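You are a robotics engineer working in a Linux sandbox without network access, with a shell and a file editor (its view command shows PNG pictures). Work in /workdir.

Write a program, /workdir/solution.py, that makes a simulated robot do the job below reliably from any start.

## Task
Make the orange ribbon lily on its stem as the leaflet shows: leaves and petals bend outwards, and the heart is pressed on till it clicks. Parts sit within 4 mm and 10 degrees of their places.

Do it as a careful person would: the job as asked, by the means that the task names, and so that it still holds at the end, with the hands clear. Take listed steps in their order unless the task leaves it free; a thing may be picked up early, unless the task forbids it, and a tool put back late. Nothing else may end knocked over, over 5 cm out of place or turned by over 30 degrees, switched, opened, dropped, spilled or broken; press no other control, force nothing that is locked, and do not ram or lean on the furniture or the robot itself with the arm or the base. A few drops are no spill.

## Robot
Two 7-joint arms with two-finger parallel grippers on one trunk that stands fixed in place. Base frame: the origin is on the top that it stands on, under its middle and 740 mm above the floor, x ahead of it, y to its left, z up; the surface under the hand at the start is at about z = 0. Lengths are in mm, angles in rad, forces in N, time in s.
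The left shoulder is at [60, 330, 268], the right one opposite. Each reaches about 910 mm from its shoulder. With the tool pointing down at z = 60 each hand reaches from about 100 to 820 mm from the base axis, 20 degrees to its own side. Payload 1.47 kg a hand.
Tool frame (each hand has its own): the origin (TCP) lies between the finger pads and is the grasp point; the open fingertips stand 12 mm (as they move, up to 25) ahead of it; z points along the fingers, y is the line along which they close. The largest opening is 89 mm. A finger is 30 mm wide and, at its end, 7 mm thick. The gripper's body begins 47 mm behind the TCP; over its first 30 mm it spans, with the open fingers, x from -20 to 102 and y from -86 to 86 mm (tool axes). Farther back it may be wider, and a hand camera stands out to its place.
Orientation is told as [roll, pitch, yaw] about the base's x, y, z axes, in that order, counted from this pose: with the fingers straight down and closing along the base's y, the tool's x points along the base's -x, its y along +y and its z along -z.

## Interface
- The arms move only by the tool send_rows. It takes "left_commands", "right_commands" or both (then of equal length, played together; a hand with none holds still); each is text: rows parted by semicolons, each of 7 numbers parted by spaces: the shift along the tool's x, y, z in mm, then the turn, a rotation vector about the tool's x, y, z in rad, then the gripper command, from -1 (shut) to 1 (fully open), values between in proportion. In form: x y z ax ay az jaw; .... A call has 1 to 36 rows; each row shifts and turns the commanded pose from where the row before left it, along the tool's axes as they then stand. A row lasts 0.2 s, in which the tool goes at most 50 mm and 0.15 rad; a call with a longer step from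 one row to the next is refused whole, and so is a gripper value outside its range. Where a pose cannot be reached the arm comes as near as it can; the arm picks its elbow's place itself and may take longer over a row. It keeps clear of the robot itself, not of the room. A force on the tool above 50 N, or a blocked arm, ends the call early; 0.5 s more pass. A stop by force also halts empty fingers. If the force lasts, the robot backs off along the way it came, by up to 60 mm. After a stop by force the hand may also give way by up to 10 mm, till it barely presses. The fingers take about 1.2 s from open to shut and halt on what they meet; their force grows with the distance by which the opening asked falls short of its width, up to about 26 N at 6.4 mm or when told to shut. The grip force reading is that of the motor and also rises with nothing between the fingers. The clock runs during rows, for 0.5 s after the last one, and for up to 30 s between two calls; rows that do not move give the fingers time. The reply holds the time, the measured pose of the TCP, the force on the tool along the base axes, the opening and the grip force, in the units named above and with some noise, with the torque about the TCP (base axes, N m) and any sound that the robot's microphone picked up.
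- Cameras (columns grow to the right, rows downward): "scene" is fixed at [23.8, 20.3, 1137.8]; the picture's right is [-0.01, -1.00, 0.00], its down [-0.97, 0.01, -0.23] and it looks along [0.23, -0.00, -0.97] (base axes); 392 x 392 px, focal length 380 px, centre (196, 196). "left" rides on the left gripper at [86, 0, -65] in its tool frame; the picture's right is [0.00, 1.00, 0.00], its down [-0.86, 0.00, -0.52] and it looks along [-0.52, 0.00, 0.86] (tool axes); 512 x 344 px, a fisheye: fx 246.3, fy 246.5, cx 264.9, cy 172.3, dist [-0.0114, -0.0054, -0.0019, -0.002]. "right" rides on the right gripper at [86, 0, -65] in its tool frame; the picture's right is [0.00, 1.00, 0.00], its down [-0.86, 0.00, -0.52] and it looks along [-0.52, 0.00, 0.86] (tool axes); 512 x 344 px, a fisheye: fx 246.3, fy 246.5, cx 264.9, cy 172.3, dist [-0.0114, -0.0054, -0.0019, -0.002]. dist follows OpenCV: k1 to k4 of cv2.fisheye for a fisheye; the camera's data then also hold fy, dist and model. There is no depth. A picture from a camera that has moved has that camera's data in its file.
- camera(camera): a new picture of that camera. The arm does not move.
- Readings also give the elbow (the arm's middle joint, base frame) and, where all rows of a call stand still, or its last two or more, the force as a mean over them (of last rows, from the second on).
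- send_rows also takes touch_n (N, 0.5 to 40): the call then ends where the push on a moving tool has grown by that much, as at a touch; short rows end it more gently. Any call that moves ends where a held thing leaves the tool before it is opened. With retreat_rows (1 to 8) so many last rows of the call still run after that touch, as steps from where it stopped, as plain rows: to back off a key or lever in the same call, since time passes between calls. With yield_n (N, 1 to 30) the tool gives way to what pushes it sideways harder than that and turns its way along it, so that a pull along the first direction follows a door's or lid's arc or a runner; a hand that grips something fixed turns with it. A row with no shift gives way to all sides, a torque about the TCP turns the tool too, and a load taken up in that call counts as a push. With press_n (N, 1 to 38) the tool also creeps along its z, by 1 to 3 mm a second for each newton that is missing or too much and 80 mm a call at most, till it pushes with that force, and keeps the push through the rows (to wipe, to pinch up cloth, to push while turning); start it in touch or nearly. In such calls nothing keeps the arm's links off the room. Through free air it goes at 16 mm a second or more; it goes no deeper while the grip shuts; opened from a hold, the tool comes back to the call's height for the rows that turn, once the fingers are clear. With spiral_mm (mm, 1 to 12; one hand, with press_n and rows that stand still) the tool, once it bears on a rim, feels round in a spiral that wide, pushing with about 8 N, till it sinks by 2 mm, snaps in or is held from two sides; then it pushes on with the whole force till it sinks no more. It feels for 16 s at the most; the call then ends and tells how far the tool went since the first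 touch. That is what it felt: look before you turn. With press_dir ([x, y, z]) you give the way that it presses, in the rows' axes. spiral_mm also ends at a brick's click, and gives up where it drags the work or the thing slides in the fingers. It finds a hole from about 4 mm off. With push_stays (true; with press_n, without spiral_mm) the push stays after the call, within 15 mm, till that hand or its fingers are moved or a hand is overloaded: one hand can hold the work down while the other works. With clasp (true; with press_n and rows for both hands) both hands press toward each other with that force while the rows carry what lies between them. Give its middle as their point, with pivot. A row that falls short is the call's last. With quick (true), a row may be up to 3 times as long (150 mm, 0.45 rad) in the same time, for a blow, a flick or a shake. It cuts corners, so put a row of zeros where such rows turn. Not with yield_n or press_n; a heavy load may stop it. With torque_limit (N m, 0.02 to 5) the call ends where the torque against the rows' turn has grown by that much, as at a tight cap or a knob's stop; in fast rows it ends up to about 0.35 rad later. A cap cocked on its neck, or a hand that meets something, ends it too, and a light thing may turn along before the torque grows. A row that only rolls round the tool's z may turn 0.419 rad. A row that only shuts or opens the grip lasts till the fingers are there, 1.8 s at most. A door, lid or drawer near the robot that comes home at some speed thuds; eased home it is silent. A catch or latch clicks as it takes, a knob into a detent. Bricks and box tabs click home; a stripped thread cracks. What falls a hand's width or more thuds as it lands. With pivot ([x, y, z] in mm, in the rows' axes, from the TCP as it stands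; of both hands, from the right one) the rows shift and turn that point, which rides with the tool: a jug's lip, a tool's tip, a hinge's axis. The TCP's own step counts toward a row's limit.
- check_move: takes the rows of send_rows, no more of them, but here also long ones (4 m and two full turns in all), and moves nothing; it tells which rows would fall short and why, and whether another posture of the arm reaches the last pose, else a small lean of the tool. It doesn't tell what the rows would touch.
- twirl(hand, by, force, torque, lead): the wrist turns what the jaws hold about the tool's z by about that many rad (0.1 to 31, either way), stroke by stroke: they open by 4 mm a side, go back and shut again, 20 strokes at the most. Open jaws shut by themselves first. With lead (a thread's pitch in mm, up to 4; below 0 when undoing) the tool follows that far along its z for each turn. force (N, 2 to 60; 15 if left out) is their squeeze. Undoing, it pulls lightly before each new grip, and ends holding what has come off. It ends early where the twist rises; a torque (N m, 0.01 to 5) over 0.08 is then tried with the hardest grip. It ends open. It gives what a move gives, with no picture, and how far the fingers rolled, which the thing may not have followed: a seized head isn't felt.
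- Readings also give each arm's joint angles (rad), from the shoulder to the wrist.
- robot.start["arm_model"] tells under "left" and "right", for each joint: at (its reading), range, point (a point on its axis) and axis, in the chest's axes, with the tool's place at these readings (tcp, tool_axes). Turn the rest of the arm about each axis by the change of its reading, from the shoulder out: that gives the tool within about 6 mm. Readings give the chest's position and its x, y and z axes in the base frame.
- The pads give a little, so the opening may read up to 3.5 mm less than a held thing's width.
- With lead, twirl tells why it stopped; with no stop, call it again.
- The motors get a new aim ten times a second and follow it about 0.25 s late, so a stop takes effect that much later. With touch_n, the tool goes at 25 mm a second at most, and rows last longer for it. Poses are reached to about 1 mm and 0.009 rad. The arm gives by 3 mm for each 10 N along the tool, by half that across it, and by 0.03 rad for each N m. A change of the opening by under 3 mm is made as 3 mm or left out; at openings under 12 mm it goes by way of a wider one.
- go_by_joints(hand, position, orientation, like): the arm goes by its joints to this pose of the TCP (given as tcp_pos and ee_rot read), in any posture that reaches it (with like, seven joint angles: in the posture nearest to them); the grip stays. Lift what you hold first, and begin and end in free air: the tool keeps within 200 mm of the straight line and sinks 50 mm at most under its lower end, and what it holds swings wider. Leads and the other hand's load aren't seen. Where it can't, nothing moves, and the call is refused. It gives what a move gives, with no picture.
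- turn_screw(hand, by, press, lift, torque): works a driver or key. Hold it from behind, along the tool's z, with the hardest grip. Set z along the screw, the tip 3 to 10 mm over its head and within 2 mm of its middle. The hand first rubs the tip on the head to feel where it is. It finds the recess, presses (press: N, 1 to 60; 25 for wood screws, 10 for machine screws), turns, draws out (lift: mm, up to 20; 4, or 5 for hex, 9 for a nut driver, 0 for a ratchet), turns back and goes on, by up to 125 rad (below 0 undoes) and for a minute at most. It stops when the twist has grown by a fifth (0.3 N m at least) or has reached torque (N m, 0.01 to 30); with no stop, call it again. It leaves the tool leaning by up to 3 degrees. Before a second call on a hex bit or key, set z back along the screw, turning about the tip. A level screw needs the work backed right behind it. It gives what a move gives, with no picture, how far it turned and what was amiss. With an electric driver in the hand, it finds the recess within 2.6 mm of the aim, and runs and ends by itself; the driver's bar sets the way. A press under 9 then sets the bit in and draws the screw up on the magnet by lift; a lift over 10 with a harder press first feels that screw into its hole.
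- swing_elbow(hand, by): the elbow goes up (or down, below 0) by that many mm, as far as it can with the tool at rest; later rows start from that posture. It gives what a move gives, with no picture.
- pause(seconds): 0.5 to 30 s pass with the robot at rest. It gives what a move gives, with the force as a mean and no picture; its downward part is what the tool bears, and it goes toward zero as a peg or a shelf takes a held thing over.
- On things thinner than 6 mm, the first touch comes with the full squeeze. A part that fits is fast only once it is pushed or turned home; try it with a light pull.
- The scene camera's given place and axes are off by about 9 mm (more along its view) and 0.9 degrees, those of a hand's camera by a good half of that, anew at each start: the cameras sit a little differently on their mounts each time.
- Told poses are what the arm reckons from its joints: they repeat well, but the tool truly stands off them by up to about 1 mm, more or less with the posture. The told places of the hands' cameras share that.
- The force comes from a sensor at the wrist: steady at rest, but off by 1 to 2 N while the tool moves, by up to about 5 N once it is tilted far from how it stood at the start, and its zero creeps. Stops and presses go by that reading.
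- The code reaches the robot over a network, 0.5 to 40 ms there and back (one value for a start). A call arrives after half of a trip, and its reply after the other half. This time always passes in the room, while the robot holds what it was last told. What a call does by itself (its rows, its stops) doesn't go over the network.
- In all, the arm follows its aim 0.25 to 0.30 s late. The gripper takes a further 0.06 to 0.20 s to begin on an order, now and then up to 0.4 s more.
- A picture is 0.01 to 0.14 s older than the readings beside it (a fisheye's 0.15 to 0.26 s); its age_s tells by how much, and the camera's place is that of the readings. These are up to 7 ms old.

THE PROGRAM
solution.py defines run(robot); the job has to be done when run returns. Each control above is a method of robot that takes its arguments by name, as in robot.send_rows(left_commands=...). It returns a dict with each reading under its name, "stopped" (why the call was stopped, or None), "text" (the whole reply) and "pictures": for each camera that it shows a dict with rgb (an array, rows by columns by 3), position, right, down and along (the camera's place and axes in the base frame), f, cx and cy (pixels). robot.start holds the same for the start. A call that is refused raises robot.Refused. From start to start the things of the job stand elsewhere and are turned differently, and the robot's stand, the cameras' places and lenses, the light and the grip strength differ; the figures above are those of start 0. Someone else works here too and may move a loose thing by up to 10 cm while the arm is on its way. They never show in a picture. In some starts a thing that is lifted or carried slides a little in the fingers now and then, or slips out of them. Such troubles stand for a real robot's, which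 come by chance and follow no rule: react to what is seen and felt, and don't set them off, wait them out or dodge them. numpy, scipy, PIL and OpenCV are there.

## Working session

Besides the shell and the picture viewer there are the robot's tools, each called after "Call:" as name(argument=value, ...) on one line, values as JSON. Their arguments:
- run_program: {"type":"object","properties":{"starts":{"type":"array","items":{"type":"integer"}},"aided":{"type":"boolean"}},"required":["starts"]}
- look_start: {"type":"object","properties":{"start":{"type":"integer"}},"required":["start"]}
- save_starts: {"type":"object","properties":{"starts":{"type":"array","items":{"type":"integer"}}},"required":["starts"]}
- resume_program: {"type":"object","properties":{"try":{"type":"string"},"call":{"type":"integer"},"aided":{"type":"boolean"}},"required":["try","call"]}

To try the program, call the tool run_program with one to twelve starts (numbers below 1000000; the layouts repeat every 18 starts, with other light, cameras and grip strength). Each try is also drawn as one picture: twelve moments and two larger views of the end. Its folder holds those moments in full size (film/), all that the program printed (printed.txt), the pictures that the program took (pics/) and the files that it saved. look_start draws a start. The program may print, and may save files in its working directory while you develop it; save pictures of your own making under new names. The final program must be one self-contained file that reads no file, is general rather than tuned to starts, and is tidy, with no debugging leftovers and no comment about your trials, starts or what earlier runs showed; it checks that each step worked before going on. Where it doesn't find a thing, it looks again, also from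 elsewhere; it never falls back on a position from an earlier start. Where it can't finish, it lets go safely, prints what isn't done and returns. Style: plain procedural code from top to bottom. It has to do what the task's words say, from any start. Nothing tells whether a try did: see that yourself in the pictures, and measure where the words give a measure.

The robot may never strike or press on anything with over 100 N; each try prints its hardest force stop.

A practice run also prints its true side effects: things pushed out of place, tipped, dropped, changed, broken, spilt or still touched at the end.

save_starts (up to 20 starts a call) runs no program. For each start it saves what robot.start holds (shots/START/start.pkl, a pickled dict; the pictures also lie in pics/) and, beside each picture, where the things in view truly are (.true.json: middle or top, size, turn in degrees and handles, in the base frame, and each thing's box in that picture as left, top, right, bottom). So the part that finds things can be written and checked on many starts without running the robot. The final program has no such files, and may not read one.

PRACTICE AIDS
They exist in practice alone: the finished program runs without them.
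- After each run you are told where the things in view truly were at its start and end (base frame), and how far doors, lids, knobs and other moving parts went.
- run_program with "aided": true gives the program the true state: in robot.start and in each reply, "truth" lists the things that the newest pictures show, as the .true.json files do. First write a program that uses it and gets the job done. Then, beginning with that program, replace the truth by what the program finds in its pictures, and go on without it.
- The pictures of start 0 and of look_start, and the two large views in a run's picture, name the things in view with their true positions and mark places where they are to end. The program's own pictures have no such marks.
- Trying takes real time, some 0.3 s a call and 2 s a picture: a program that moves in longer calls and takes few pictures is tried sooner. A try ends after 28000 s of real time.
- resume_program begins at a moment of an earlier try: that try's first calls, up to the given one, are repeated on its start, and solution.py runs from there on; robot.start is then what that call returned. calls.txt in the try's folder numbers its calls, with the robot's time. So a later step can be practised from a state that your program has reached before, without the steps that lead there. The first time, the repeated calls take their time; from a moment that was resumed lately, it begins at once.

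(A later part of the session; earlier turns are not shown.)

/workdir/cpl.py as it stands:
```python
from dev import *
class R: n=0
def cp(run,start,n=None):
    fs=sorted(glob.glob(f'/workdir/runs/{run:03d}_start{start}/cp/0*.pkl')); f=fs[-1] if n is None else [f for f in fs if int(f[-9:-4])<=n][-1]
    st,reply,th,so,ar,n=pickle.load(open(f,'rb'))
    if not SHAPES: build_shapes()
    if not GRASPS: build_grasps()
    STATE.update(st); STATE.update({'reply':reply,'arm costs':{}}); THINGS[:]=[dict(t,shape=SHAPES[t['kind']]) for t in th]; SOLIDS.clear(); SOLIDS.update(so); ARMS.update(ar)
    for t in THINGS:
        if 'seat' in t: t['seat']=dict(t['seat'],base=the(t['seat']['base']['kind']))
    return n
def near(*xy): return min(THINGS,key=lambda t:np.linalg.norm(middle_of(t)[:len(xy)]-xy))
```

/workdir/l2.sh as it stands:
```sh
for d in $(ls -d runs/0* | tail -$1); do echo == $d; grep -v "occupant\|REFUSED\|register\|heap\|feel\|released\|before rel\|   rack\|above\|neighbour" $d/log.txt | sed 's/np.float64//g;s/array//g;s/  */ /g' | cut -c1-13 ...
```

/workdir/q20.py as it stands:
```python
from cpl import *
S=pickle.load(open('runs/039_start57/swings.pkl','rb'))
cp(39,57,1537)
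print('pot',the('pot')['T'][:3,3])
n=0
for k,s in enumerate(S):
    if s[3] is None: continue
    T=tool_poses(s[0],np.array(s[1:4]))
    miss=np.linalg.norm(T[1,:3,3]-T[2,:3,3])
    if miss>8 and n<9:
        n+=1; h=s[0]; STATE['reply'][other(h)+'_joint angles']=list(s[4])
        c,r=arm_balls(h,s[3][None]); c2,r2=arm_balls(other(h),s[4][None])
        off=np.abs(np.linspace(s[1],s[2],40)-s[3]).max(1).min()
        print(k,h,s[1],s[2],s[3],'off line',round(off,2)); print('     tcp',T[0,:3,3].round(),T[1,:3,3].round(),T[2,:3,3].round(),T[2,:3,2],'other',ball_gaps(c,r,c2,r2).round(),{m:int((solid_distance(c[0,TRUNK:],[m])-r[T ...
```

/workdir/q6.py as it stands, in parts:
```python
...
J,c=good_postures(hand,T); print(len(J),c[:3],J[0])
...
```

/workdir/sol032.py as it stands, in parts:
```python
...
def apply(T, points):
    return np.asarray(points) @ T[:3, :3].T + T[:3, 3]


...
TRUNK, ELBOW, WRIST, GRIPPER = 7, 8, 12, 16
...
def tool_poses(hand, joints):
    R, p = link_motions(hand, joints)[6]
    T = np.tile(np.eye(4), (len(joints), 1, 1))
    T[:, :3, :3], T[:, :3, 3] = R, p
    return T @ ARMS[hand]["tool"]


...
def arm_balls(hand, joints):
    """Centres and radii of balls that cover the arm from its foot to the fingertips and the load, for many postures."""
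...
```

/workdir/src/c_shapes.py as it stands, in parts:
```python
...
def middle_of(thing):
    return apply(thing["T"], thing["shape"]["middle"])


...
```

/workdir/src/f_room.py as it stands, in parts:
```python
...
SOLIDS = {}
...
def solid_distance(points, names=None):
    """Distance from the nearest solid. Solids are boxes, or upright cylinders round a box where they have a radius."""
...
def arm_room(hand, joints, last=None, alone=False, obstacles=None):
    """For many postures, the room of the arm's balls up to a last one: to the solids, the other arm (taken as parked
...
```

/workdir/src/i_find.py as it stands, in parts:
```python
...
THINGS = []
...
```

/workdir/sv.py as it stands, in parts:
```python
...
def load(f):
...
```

```bash
cd /workdir && sed 's/np.float64//g;s/array//g;s/  */ /g' runs/039_start57/log.txt | grep -v "occupant\|REFUSED" | cut -c1-170 | head -90; python q20.py; cat xdev.py
```

```text
 1380 21 rack 0.75 [ 2.53 0.95 -0.08]
 1380 21 refit upright petal 0.83 [1.39 0.31] [ 326.67 -225.96 37.13]
 1380 21 above -0.27
 1380 23 plan ('right', True, (5.8), (21.2), ([-0.27, -0.01, -0.96]))
 1385 26 still there upright petal 0.85 [80. 89.] [ 0. -0.03 -0.01]
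 1390 30 at grasp [-0.22 -0.26 0.19] [0.19 0.08 0.04] 29.7 29.0
 1391 31 gripped [ 0.16 -0.23 0.1 ] 21.6 21.2 25.8
 1400 41 TESTDROP upright petal [381.64 5.65 268.07]
 1402 43 SLIPPED OUT upright petal [381.74 5.55 267.97]
 1440 84 register 8 0.55 [ 0.17 -0.17 0.27] 1.7
 1440 95 lodged 0.72 407 [378.28 -3.1 169.56] [-0.43 -0.45 0.78]
 1440 95 PART upright petal [378.28 -3.1 169.56] 0
 1465 141 register 6 0.62 [-0.1 -0.23 0.08] 0.8
 1465 148 lodged 0.61 239 [378.17 -3.12 170.02] [-0.44 -0.46 0.77]
 1465 159 plan ('left', False, (21.5), (46.6), ([-0.51, -0.04, -0.86]))
 1470 170 still there upright petal 0.56 [ 77.1 131.7] [ 1.14 -0.45 -1.04]
 1475 173 at grasp [ 0.36 -0.17 0.24] [-0.02 -0.05 -0.07] 52.9 53.0
 1476 178 gripped [ 1.51 -1.2 1.71] 43.2 46.6 21.4
 1477 182 lifting 6 [2.58 0.65 5.6 ]
 1478 184 lifting 12 [-0.5 0.6 1.04]
 1479 186 holding left 3.2 False False
 1495 217 refit upright petal 0.89 [36.71 74.15] [209.93 -82.54 122.7 ]
 1495 218 plan None
 1495 218 take over 3.2 None
 1495 218 holding left 3.2 True None
 1509 239 refit upright petal 0.9 [0.39 0.52] [210.26 -82.72 122.52]
 1509 239 plan None
 1509 239 take over 3.2 None
 1509 239 holding left 3.2 True None
 1529 282 refit upright petal 0.77 [1.25 1.5 ] [197.3 -83.75 271.83]
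 1529 282 plan None
 1529 282 take over 3.2 None
 1529 282 holding left 3.2 True None
 1535 295 laid down [158.76 183.96 13.77]
 1537 297 PART upright petal [158.76 183.96 13.77] 4
 1552 328 refit upright petal 0.65 [ 12.06 114.43] [155.37 189.83 3.38]
 1552 328 above -0.73
 1552 331 plan ('left', False, (15.6), (8.0), ([-0.16, 0.07, -0.98]))
 1553 338 STOPPED go_by_joints stopped (left hand): the force on the tool passed its limit at 60 N (the readings are from after the stop); the commanded pose is now the m
 1555 348 STOPPED go_by_joints stopped (left hand): the force on the tool passed its limit at 50 N (the readings are from after the stop); the commanded pose is now the m
 1563 362 still there upright petal 0.86 [200. 227.] [-1.42 0.45 -1.46]
 1568 365 at grasp [ 0.1 -0.07 -0.29] [0.23 0.08 0.11] 15.1 15.0
 1569 366 gripped [-0.97 1.4 3. ] 4.3 8.0 23.9
 1572 369 holding left 4.1 False False
 1578 401 no path left [ 0.93 -0.18 0.14 2.66 -0.4 0.13 -0.26] [ 0.6 -0.31 0.64 2.67 0.8 0.44 0.24] (([40.39, 38.04]), ([137.17, 133.79]))
 1579 418 STOPPED go_by_joints stopped (left hand): the force on the tool passed its limit at 50 N (the readings are from after the stop); the commanded pose is now the m
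 1580 428 no path left [ 0.96 -0.18 0.12 2.64 -0.41 0.16 -0.26] [ 1.24 -0.26 -0.03 2.71 0.42 0.33 0.51] (([44.14, 38.04]), ([142.61, 122.79]))
 1581 441 STOPPED go_by_joints stopped (left hand): the force on the tool passed its limit at 50 N (the readings are from after the stop); the commanded pose is now the m
 1582 454 no path left [ 0.93 -0.18 0.16 2.61 -0.42 0.19 -0.25] [ 2.26 -0.57 -1.18 2.67 -0.82 0.44 1.41] (([57.15, 38.03]), ([150.87, 134.27]))
 1582 454 no way left <genexpr> [200. -60. 150.] [ 0. -0.41 -0.91]
 1583 482 STOPPED go_by_joints stopped (left hand): the force on the tool passed its limit at 50 N (the readings are from after the stop); the commanded pose is now the m
 1584 494 no path left [ 0.9 -0.18 0.19 2.61 -0.39 0.18 -0.28] [ 0.99 -0.28 0.24 2.71 1.19 0.34 -0.45] (([56.02, 46.45]), ([151.44, 120.35]))
 1588 534 STOPPED go_by_joints stopped (left hand): the force on the tool passed its limit at 50 N (the readings are from after the stop); the commanded pose is now the m
 1589 541 no path left [ 0.19 -0.63 0.9 2.66 0.87 0.45 -0.66] [ 0.08 -0.57 1.07 2.68 1.49 0.75 -0.58] (([21.76, 46.45]), ([136.6 , 129.71]))
 1594 569 no path left [ 0.61 -0.05 0.23 2.45 -1.71 -0.4 2.05] [ 0.72 0.03 0.09 2.43 -2.07 -0.52 2.44] (([55.98, 46.44]), ([174.41, 155.44]))
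 1594 569 no way left <genexpr> [200. -60. 150.] [-0.07 -0.57 -0.82]
 1597 586 no path left [ 1.28 -0.24 -0.31 2.57 -1.42 -0.04 1.98] [ 2.1 -0.45 -1. 2.71 -1.07 0.36 1.82] (([67.82, 40.04]), ([160.43, 122.38]))
 1598 594 STOPPED go_by_joints stopped (left hand): the force on the tool passed its limit at 64 N (the readings are from after the stop); the commanded pose is now the m
 1600 604 STOPPED go_by_joints stopped (left hand): the force on the tool passed its limit at 82 N (the readings are from after the stop); the commanded pose is now the m
 1603 616 STOPPED go_by_joints stopped (left hand): the force on the tool passed its limit at 69 N (the readings are from after the stop); the commanded pose is now the m
 1607 633 no path left [ 1.08 -0.17 -0.08 2.62 -1.07 -0.11 1.7 ] [ 1.53 -0.3 -0.39 2.78 -0.5 0.17 1.41] (([64.12, 40.04]), ([147.46, 102.13]))
 1607 633 no way left <genexpr> [200. -60. 150.] [ 0.17 -0.43 -0.88]
 1607 633 holding left 3.2 False False
 1621 662 refit upright petal 0.87 [ 3. 12.71] [229.06 -88.09 206.78]
 1621 664 plan ('right', True, (10.1), (22.2), ([-0.56, 0.69, -0.45]))
 1626 672 take over 3.2 ((10.1), (22.2), ([-0.56, 0.69, -0.45]))
 1628 674 still there upright petal 0.81 [106. 126.] [-0.23 -0.02 -0.2 ]
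 1633 678 at grasp [ 0.39 0.17 -0.24] [-0.22 -0.24 -0.01] 29.2 29.0
 1634 679 gripped [-0.07 -0.36 -0.02] 22.7 22.2 25.8
 1635 680 released [0.07 0.71 1.24] 11.9
 1636 681 holding right 22.7 True 5.4
 1645 693 still there flower 0.12 [ 197. 1661.] [ 0.16 -0.53 -0.26]
 1665 726 register 4 0.18 [0.08 0.31 0.05] 0.3
 1665 727 follow ((0.46), ([-93.46, -64.68, 3.43]), (25.664830390161715))
 1665 727 holding right 22.7 True 6.1
 1671 735 still there flower 0.22 [ 372. 1675.] [-1.19 -0.03 1.15]
 1693 770 register 4 0.31 [ 0.3 0.21 -0.14] 0.7
 1693 771 follow ((0.48), ([ 1.09, 0.25, -1.15]), (6.944628847846837))
 1693 771 holding right 22.7 True 7.1
 1702 779 still there flower 0.21 [ 346. 1666.] [-0.64 -0.68 0.94]
 1726 811 register 4 0.31 [-0.29 0.34 0.67] 0.3
 1726 812 follow ((0.49), ([-0.03, 0.23, 0.26]), (2.377206520027862))
 1726 812 holding right 22.7 True 8.6
 1736 824 laid down [ 478.19 -421.2 26.6 ]
 1738 825 PART upright petal [ 478.19 -421.2 26.6 ] 9
 1748 842 refit upright petal 0.92 [ 7.73 45.7 ] [ 485.01 -414.99 7.96]
 1748 842 above 0.12
 1748 844 plan ('right', False, (9.9), (7.4), ([ 0., 0., -1.]))
 1753 848 still there upright petal 0.81 [ 97. 115.] [-0.16 0.16 -0.02]
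 1758 850 at grasp [0.28 0.6 0.01] [ 0.07 0.03 -0.13] 15.1 15.0
pot [375.22  28.17  -0.69]
62 left [ 1.24 -0.35  0.04  2.79 -0.13  1.08 -1.41] [ 1.95 -0.19 -1.15  2.71 -2.24 -0.01 -1.25] [ 1.81 -0.25 -0.96  2.75 -1.97  0.19 -1.37] off line 0.1
     tcp [146. 135.  95.] [229.  17.  79.] [254.   4.  95.] [ 0.37 -0.43 -0.82] other [265.] {'flower': 11}
64 left [ 1.23 -0.34  0.05  2.79 -0.13  1.07 -1.42] [ 1.9   0.03 -1.06  2.66 -2.17 -0.17 -1.32] [ 1.57 -0.14 -0.61  2.73 -1.37  0.26 -1.48] off line 0.12
     tcp [147. 134.  93.] [208.  28.  51.] [261.  -5.  88.] [ 0.4  -0.26 -0.88] other [248.] {'flower': 14}
75 left [ 0.94 -0.18  0.12  2.65 -0.45  0.14 -0.21] [ 0.6  -0.31  0.64  2.67  0.8   0.44  0.24] [ 0.57 -0.34  0.66  2.64  0.7   0.47  0.33] off line 0.1
     tcp [269. -79. 167.] [200. -60. 150.] [204. -64. 163.] [ 0.03 -0.38 -0.92] other [185.] {}
77 left [ 0.93 -0.18  0.14  2.66 -0.4   0.13 -0.26] [ 1.24 -0.26 -0.03  2.71  0.42  0.33  0.51] [ 1.16 -0.27  0.04  2.67  0.35  0.39  0.57] off line 0.07
     tcp [270. -79. 166.] [200. -60. 150.] [204. -65. 161.] [ 0.02 -0.39 -0.92] other [184.] {}
79 left [ 0.96 -0.18  0.12  2.64 -0.41  0.16 -0.26] [ 2.26 -0.57 -1.18  2.67 -0.82  0.44  1.41] [ 2.15 -0.44 -0.98  2.49 -0.46  0.65  0.92] off line 0.27
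     tcp [270. -82. 169.] [200. -60. 150.] [226. -73. 192.] [ 0.04 -0.29 -0.95] other [179.] {}
80 left [ 2.15 -0.44 -0.98  2.49 -0.46  0.65  0.92] [ 0.96 -0.18  0.12  2.64 -0.41  0.16 -0.26] [ 0.93 -0.18  0.16  2.61 -0.42  0.19 -0.25] off line 0.04
     tcp [226. -73. 192.] [270. -82. 169.] [271. -90. 180.] [ 0.33 -0.41 -0.85] other [143.] {}
81 left [ 0.93 -0.18  0.16  2.61 -0.42  0.19 -0.25] [ 0.99 -0.28  0.24  2.71  1.19  0.34 -0.45] [ 0.9  -0.28  0.31  2.68  0.88  0.34 -0.26] off line 0.14
     tcp [271. -90. 180.] [200. -60. 150.] [215. -66. 162.] [-0.   -0.5  -0.86] other [194.] {}
83 left [ 0.9  -0.18  0.19  2.61 -0.39  0.18 -0.28] [ 0.33 -0.45  0.8   2.65  0.87  0.56 -0.45] [ 0.26 -0.51  0.85  2.59  0.76  0.63 -0.36] off line 0.09
     tcp [272. -91. 179.] [237. -44. 172.] [243. -50. 196.] [ 0.13 -0.36 -0.92] other [210.] {'flower': 28}
86 left [ 0.2  -0.63  0.9   2.66  0.87  0.43 -0.67] [ 0.08 -0.57  1.07  2.68  1.49  0.75 -0.58] [ 0.16 -0.61  0.96  2.65  1.16  0.59 -0.61] off line 0.02
     tcp [291. -35. 223.] [200. -60. 150.] [250. -50. 194.] [ 0.16 -0.49 -0.86] other [217.] {'flower': 17}


# dev overlay
import pickle,sys,time,os,traceback
DEBUG=True
np.set_printoptions(precision=2,suppress=True,linewidth=250)
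LAST=[]; SWINGS=[]
T0=time.time(); LIMIT={'fail':6,'time':4000}; COUNT={'rounds':0,'done':0}
class Enough(Exception): pass
def note(*a):
    with open('log.txt','a') as f: print(f"{STATE['robot'].n:5d} {time.time()-T0:5.0f}",*a,file=f)
class Counted:
    def __init__(s,r): s.r=r; s.n=0; s.start=r.start; s.Refused=r.Refused
    def __getattr__(s,k):
        f=getattr(s.r,k)
        def g(**a):
            s.n+=1
            try: out=f(**a)
            except s.Refused as e: s.n-=1; note('   REFUSED',k,str(e)[:120]); raise
            if out.get('stopped'): note('   STOPPED',k,out['stopped'][:140])
            snd=[l for l in out.get('text','').split('\n') if 'sound' in l.lower() or 'heard' in l.lower()]
            if snd: note('   SOUND',snd)
            return out
        return g
def slim(v): return {k:(x.astype(np.uint8) if k=='rgb' else x) for k,x in v.items() if k not in('paint','open')}
def bare(ts): return [{k:x for k,x in t.items() if k!='shape'} for t in ts]
def shot(name,views,things,standing,centre=None):
    os.makedirs('shots',exist_ok=True)
    views=LAST if name=='measure' else views
    pickle.dump(([slim(v) for v in views],bare(things),bare(standing),centre),open(next(f for k in range(99) for f in [f"shots/{STATE['robot'].n:05d}_{name}{k or ''}.pkl"] if not os.path.exists(f)),'wb'))
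def checkpoint(name):
    os.makedirs('cp',exist_ok=True)
    open(f'cp/{name}.pkl','wb').write(pickle.dumps(({k:v for k,v in STATE.items() if k not in('robot','reply','arm costs')},{k:v for k,v in STATE['reply'].items() if k!='pictures'},bare(THINGS),SOLIDS,ARMS,STATE['robot'].n)))
def restore(robot,path):
    st,reply,th,so,ar,n=pickle.load(open(path,'rb')); build_shapes(); build_grasps()
    STATE.update(st); STATE.update({'robot':robot,'reply':reply,'arm costs':{}}); robot.n=n; THINGS[:]=[dict(t,shape=SHAPES[t['kind']]) for t in th]; SOLIDS.update(so); ARMS.update(ar)
def progress(to_do):
    checkpoint(f"{STATE['robot'].n:05d}"); COUNT.setdefault('first',len(to_do))
    if COUNT['rounds']-(COUNT['first']-len(to_do))>=LIMIT['fail'] or time.time()-T0>LIMIT['time'] or COUNT['first']-len(to_do)>=LIMIT.get('parts',99): raise Enough()
    COUNT['rounds']+=1
_still=still_to_do
def still_to_do(): return [k for k in _still() if k not in LIMIT.get('skip',())]
_go=go
def go(hand,T,onward=()):
    ok=_go(hand,T,onward)
    if not ok: note('   no way',hand,sys._getframe(1).f_code.co_name,T[:3,3],T[:3,2])
    return ok
_run=run
def guarded(f,*a):
    try: f(*a)
    except Enough: print('enough')
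    except Exception: note(traceback.format_exc()); print(traceback.format_exc()[-300:])
    pickle.dump(SWINGS,open('swings.pkl','wb')); print('refused',sum(s[3] is None for s in SWINGS),'of',len(SWINGS),end=' ')
    print('home',sum(t['home'] for t in THINGS)-1,'rounds',COUNT['rounds'],'calls',STATE['robot'].n,'real',round(time.time()-T0))
def run(robot): guarded(_run,Counted(robot))
```

```bash
cd /workdir && python -c "
from PIL import Image
import glob
fs=sorted(glob.glob('runs/039_start57/film/*.png'))[1:5]
ims=[Image.open(f) for f in fs]; print(ims[0].size)
w,h=ims[0].size
o=Image.new('RGB',(2*w,2*h))
for k,i in enumerate(ims): o.paste(i,((k%2)*w,(k//2)*h))
o.save('v/a.png')
"; ls runs/039_start57/pics | awk -F_ '$1>1510 && $1<1625' | grep png | tr '\n' ' '
```

```text
(640, 400)
1516_left.png 1520_left.png 1524_left.png 1527_left.png 1531_left.png 1534_left.png 1539_left.png 1558_right.png 1562_right.png 1565_right.png 1571_right.png 1574_right.png 1579_right.png 1593_right.png 1596_right.png 1599_right.png 1614_left.png 1619_left.png 1623_left.png 
```

View /workdir/v/a.png

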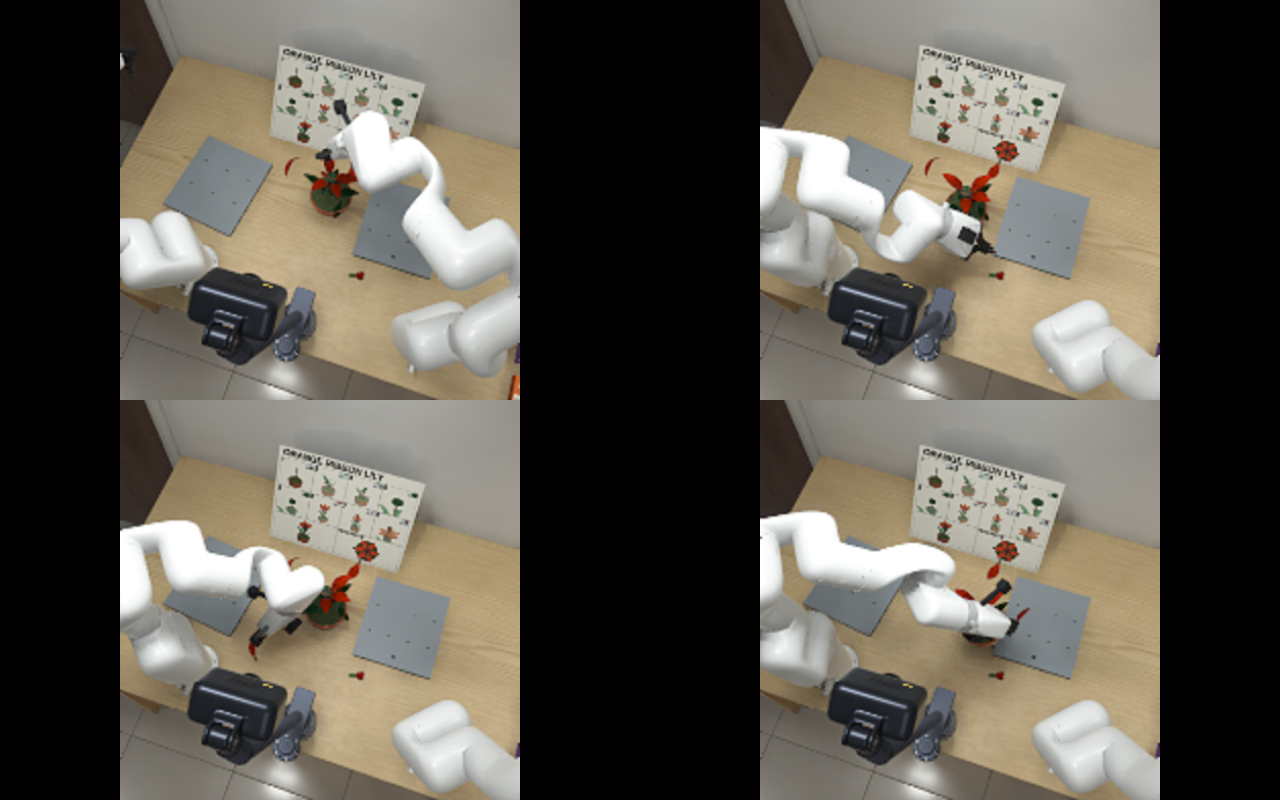

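```bash
cd /workdir && cat > q21.py <<'E'
from cpl import *
S=pickle.load(open('runs/039_start57/swings.pkl','rb'))
cp(39,57,1537)
print({k:(v[0][:3,3].round(),v[1],v[2],v[3]) for k,v in SOLIDS.items() if k in('flower','pot')})
for k in (61,62,63,64,65,66,67,68):
    s=S[k]; h=s[0]
    if s[3] is None: print(k,'refused'); continue
    J=np.linspace(s[1],s[2],7); T=tool_poses(h,J); c,r=arm_balls(h,J)
    print(k,s[1],s[2],s[3]); print('   ',T[:,:3,3].round().astype(int).tolist(), 'end',tool_poses(h,s[3][None])[0,:3,3].round())
    print('    flower',(solid_distance(c[:,TRUNK:],['flower'])-r[TRUNK:]).min(1).round(),'own',arm_room(h,J)[1].round(), 'table',(c[:,TRUNK:,2]-r[TRUNK:]).min(1).round())
E
python q21.py; grep -n "def mark_solids" -A22 src/i_find.py; grep -n "beads" src/c_shapes.py src/b_mesh.py
```

```text
{'flower': (array([375.,  28.,  -1.]), (0, 0, 0), (0, 0, 200), 70)}
61 [ 1.21 -0.37  0.01  2.75 -0.12  1.13 -1.11] [ 1.25 -0.36  0.03  2.79 -0.13  1.09 -1.41] [ 1.24 -0.35  0.04  2.79 -0.13  1.08 -1.41]
    [[157, 131, 110], [155, 132, 108], [153, 133, 106], [151, 133, 103], [150, 134, 101], [148, 135, 99], [146, 136, 97]] end [146. 135.  95.]
    flower [ 92.  95.  98. 102. 105. 109. 109.] own [107. 105. 104. 102. 101. 100.  98.] table [76. 73. 71. 69. 67. 64. 62.]
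62 [ 1.24 -0.35  0.04  2.79 -0.13  1.08 -1.41] [ 1.95 -0.19 -1.15  2.71 -2.24 -0.01 -1.25] [ 1.81 -0.25 -0.96  2.75 -1.97  0.19 -1.37]
    [[146, 135, 95], [212, 98, 98], [256, 57, 105], [275, 20, 110], [273, -4, 109], [254, -7, 98], [229, 17, 79]] end [254.   4.  95.]
    flower [108.  57.  24.  -1.   3.  14.  28.] own [ 99. 103. 107. 110. 114. 118.  94.] table [61. 65. 73. 79. 77. 67. 48.]
63 [ 1.81 -0.25 -0.96  2.75 -1.97  0.19 -1.37] [ 1.24 -0.35  0.04  2.79 -0.13  1.08 -1.41] [ 1.23 -0.34  0.05  2.79 -0.13  1.07 -1.42]
    [[254, 4, 95], [272, 2, 107], [280, 17, 111], [272, 43, 109], [247, 75, 104], [205, 107, 98], [146, 135, 95]] end [147. 134.  93.]
    flower [ 12.   1.  -8.   8.  31.  63. 108.] own [107. 108. 107. 105. 103. 101.  99.] table [64. 76. 80. 78. 71. 64. 61.]
64 [ 1.23 -0.34  0.05  2.79 -0.13  1.07 -1.42] [ 1.9   0.03 -1.06  2.66 -2.17 -0.17 -1.32] [ 1.57 -0.14 -0.61  2.73 -1.37  0.26 -1.48]
    [[147, 134, 93], [209, 93, 90], [249, 48, 90], [263, 9, 88], [255, -12, 80], [232, -8, 67], [208, 28, 51]] end [261.  -5.  88.]
    flower [108.  56.  25.  11.  21.  29.  45.] own [ 99. 105. 111. 117. 123. 129. 107.] table [58. 56. 58. 57. 50. 36. 20.]
65 [ 1.57 -0.14 -0.61  2.73 -1.37  0.26 -1.48] [ 1.23 -0.34  0.05  2.79 -0.13  1.07 -1.42] [ 1.21 -0.34  0.07  2.79 -0.12  1.06 -1.41]
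    [[261, -5, 88], [266, 9, 91], [262, 30, 92], [248, 55, 91], [223, 82, 90], [189, 109, 90], [147, 134, 93]] end [146. 134.  91.]
    flower [ 15.   8.  15.  24.  43.  72. 108.] own [116. 113. 110. 108. 105. 102.  99.] table [57. 60. 60. 59. 57. 57. 58.]
66 [ 1.21 -0.34  0.07  2.79 -0.12  1.06 -1.41] [ 1.37 -0.31 -0.19  2.77 -0.57  0.83 -1.38] [ 1.33 -0.3  -0.15  2.77 -0.56  0.82 -1.39]
    [[146, 134, 91], [162, 126, 91], [176, 119, 92], [190, 111, 93], [203, 103, 94], [215, 94, 95], [226, 85, 97]] end [226.  85.  96.]
    flower [108.  96.  84.  73.  63.  54.  45.] own [ 99. 100. 101. 102. 102. 103. 104.] table [57. 57. 58. 59. 61. 62. 64.]
67 [ 1.33 -0.3  -0.15  2.77 -0.56  0.82 -1.39] [ 1.9  -0.1  -1.05  2.62 -2.28 -0.04 -0.89] [ 1.97 -0.08 -1.11  2.61 -2.3  -0.05 -0.85]
    [[226, 85, 96], [258, 47, 104], [275, 12, 111], [278, -15, 114], [270, -29, 111], [256, -26, 102], [244, -4, 88]] end [244.  -5.  86.]
    flower [45. 20.  1.  3. 11. 14. 18.] own [104. 111. 118. 126. 133. 132. 116.] table [63. 73. 80. 82. 79. 69. 55.]
68 [ 1.97 -0.08 -1.11  2.61 -2.3  -0.05 -0.85] [ 2.36  0.03 -1.41  2.6  -2.96 -0.7  -1.2 ] [ 1.87  0.01 -0.92  2.6  -2.99 -0.69 -1.17]
    [[244, -5, 86], [214, 10, 77], [188, 32, 70], [167, 59, 65], [152, 91, 64], [143, 126, 67], [140, 161, 75]] end [140. 162.  74.]
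    flower [18. 39. 60. 66. 65. 66. 67.] own [117. 108. 100.  87.  70.  61.  60.] table [54. 45. 38. 34. 33. 36. 43.]
227:def mark_solids():
228-    """Enter the racks and the room of the flower among the solids."""
229-    for thing in THINGS:
230-        if thing["kind"] in RACK_SLOTS:
231-            half = np.array([*RACK_HALF, RACK_HEIGHT])
232-            SOLIDS[thing["kind"]] = shifted(thing["T"], -thing["T"][2, 3] * Z), -half, half, 0
233-        if thing["kind"] == "pot":
234-            SOLIDS["flower"] = thing["T"], (0, 0, 0), (0, 0, 200), 70
235-
236-
237-def whole_flower():
238-    """The pot and the parts on it as one thing."""
239-    pot = the("pot")["T"]
240-    pieces = [placed(inverse(pot) @ thing["T"], [thing["shape"][name] for name in ("V", "F", "paint")])
241-              for thing in at_home()]
242-    return dict(kind="flower", shape=mesh(pieces), T=pot)
243-
244-
245-def neighbours(point, *but, things=THINGS):
246-    return [thing for thing in things if np.linalg.norm(middle_of(thing) - point) < 260
247-            and not any(thing is skipped for skipped in but)]
248-
249-
src/c_shapes.py:114:            shape["beads"] = surface_points(shape, 12.0)
```

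```bash
cd /workdir && sed -n 85,147p src/c_shapes.py; cat >> q21.py <<'E'
things=[t for t in THINGS if 'beads' in t['shape']]
print([(t['kind'],middle_of(t).round()) for t in THINGS])
ob=cKDTree(np.vstack([apply(t['T'],t['shape']['points'][::3]) for t in things]))
for k in (62,64,67):
    s=S[k]; h=s[0]; J=np.linspace(s[1],s[2],13); c,r=arm_balls(h,J); d=ob.query(c)[0]-r
    print(k,[(int(x.argmin()),int(x.min())) for x in d]); i=np.unravel_index(d.argmin(),d.shape); print('  ',c[i].round(),ob.data[ob.query(c[i])[1]].round())
E
python q21.py | tail -8
```

```text
    sheet = np.isin(face, np.flatnonzero(shape["sheet"]))
    return dict(points=np.einsum("nk,nkd->nd", shares, corners[face]), paint=shape["paint"][face],
                normal=shape["normal"][face] * np.where(sheet, 1, 0.5)[:, None] * area.sum() / count)


def surface_points(shape, spacing):
    """Points all over a mesh, about that far apart."""
    corners = shape["V"][shape["F"]]
    size = np.linalg.norm(corners - np.roll(corners, 1, 1), axis=2).max(1)
    counts = np.ceil(2 * size / spacing).astype(int)
    points = [shape["V"]]
    for count in np.unique(counts):
        shares = np.array([(i, j, count - i - j) for i in range(count + 1) for j in range(count + 1 - i)]) / count
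        points.append((shares @ corners[counts == count]).reshape(-1, 3))
    points = np.vstack(points)
    return points[np.unique(np.round(points / spacing), axis=0, return_index=True)[1]]


def build_shapes():
    pieces = {kind: blade_pieces(kind) for kind in BLADES}
    pieces.update({kind: ring_pieces(kind) for kind in RINGS})
    pieces["heart"] = [lathe([(5, 0), (5, 19.6)], GREEN, 16), lathe(BUD, RED, 16)]
    pieces["pot"] = pot_pieces()
    pieces.update({kind: rack_pieces(kind) for kind in RACK_SLOTS})
    for kind in pieces:
        shape = SHAPES[kind] = mesh(pieces[kind])
        if kind not in RACK_SLOTS:
            shape["sheet"] = np.arange(len(shape["F"])) < len(pieces[kind][0][1]) * (kind in BLADES)
            shape["points"], shape["patches"] = surface_points(shape, 2.0), patches(shape)
            shape["beads"] = surface_points(shape, 12.0)
            shape["colour"] = np.bincount(shape["patches"]["paint"]).argmax()
    ball = [(BALL_RADIUS * np.sin(angle), BALL_MIDDLE - BALL_RADIUS * np.cos(angle)) for angle in np.radians(range(30, 180, 12))]
    SHAPES["heart"]["points"] = surface_points(mesh([lathe([(5, 0), *ball], PLAIN, 24)]), 2.0)


def thing_at(kind, T):
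    return dict(kind=kind, shape=SHAPES[kind], T=T, home=kind == "pot", failures=0)


def middle_of(thing):
    return apply(thing["T"], thing["shape"]["middle"])


def sample_points(thing):
    return apply(thing["T"], thing["shape"]["patches"]["points"][::4])


def fingertip(opening):
    """How far the fingertips stand ahead of the TCP: they swing forward as they shut."""
    return np.sqrt(55 ** 2 - (opening / 2 - 9) ** 2) - 30


def gripper_boxes(opening):
    """Low and high corners of the boxes that make up a gripper, in its tool frame; the two fingers come first."""
    y, tip = opening / 2, fingertip(opening)
    finger = [((-16, y, tip - 38), (16, y + 7, tip)), ((-8, y, tip - 50), (8, y + 13, tip - 11)),
              ((-14, min(y, 10), tip - 75), (14, y + 24, tip - 36)), ((-8, 0, -70), (8, y + 47, tip - 52))]
    boxes = []
    for low, high in finger:
        boxes += [(low, high), ((low[0], -high[1], low[2]), (high[0], -low[1], high[2]))]
    boxes += [((-22, -53, -80), (29, 53, -46)), ((-38, -53, -150), (38, 53, -70)), ((-59, -16, -117), (0, 16, -79)),
              ((70, -17, -97), (112, 17, -56)), ((0, -12, -150), (100, 12, -85)), ((-42, -56, -280), (42, 42, -150))]
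    return np.array(boxes, float)
    flower [18. 39. 60. 66. 65. 66. 67.] own [117. 108. 100.  87.  70.  61.  60.] table [54. 45. 38. 34. 33. 36. 43.]
[('pot', array([375.,  28.,  85.])), ('mixed rack', array([ 359., -197.,    7.])), ('wide rack', array([314., 366.,   7.])), ('heart', array([ 174., -112.,    9.])), ('upright petal', array([391.,  44., 184.])), ('wide petal', array([336.,   7., 163.])), ('wide petal', array([414.,  51., 164.])), ('wide petal', array([375., -16., 163.])), ('wide petal', array([336.,  52., 162.])), ('upright petal', array([359.,  44., 184.])), ('upright petal', array([359.,  13., 184.])), ('small ring', array([375.,  28., 154.])), ('long leaf', array([374., -24.,  80.])), ('large ring', array([375.,  29., 141.])), ('long leaf', array([376.,  80.,  80.])), ('short leaf', array([404.,  28.,  97.])), ('upright petal', array([159., 184.,  14.]))]
62 [(25, 52), (24, 58), (16, 56), (16, 41), (16, 35), (16, 34), (19, 32), (19, 29), (19, 29), (19, 30), (19, 32), (19, 36), (19, 41)]
   [241.  46. 187.] [312.  67. 186.]
64 [(25, 50), (24, 56), (16, 56), (16, 42), (16, 37), (16, 33), (16, 27), (16, 28), (16, 35), (16, 44), (19, 54), (19, 57), (18, 43)]
   [257.   9. 196.] [310.  -6. 188.]
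67 [(16, 46), (16, 38), (16, 36), (16, 37), (16, 31), (16, 28), (16, 27), (16, 28), (16, 30), (16, 32), (16, 34), (19, 35), (19, 33)]
   [265.   1. 220.] [310.  -6. 188.]
```

```bash
cd /workdir && python -c "
from PIL import Image
import glob
fs=sorted(glob.glob('runs/039_start57/film/*.png'))[0:4]
o=Image.new('RGB',(1200,1200))
for k,f in enumerate(fs): o.paste(Image.open(f).crop((270,130,390,250)).resize((600,600),Image.LANCZOS),((k%2)*600,(k//2)*600))
o.resize((900,900)).save('v/a.png')
"
```

```text
(no output)
```

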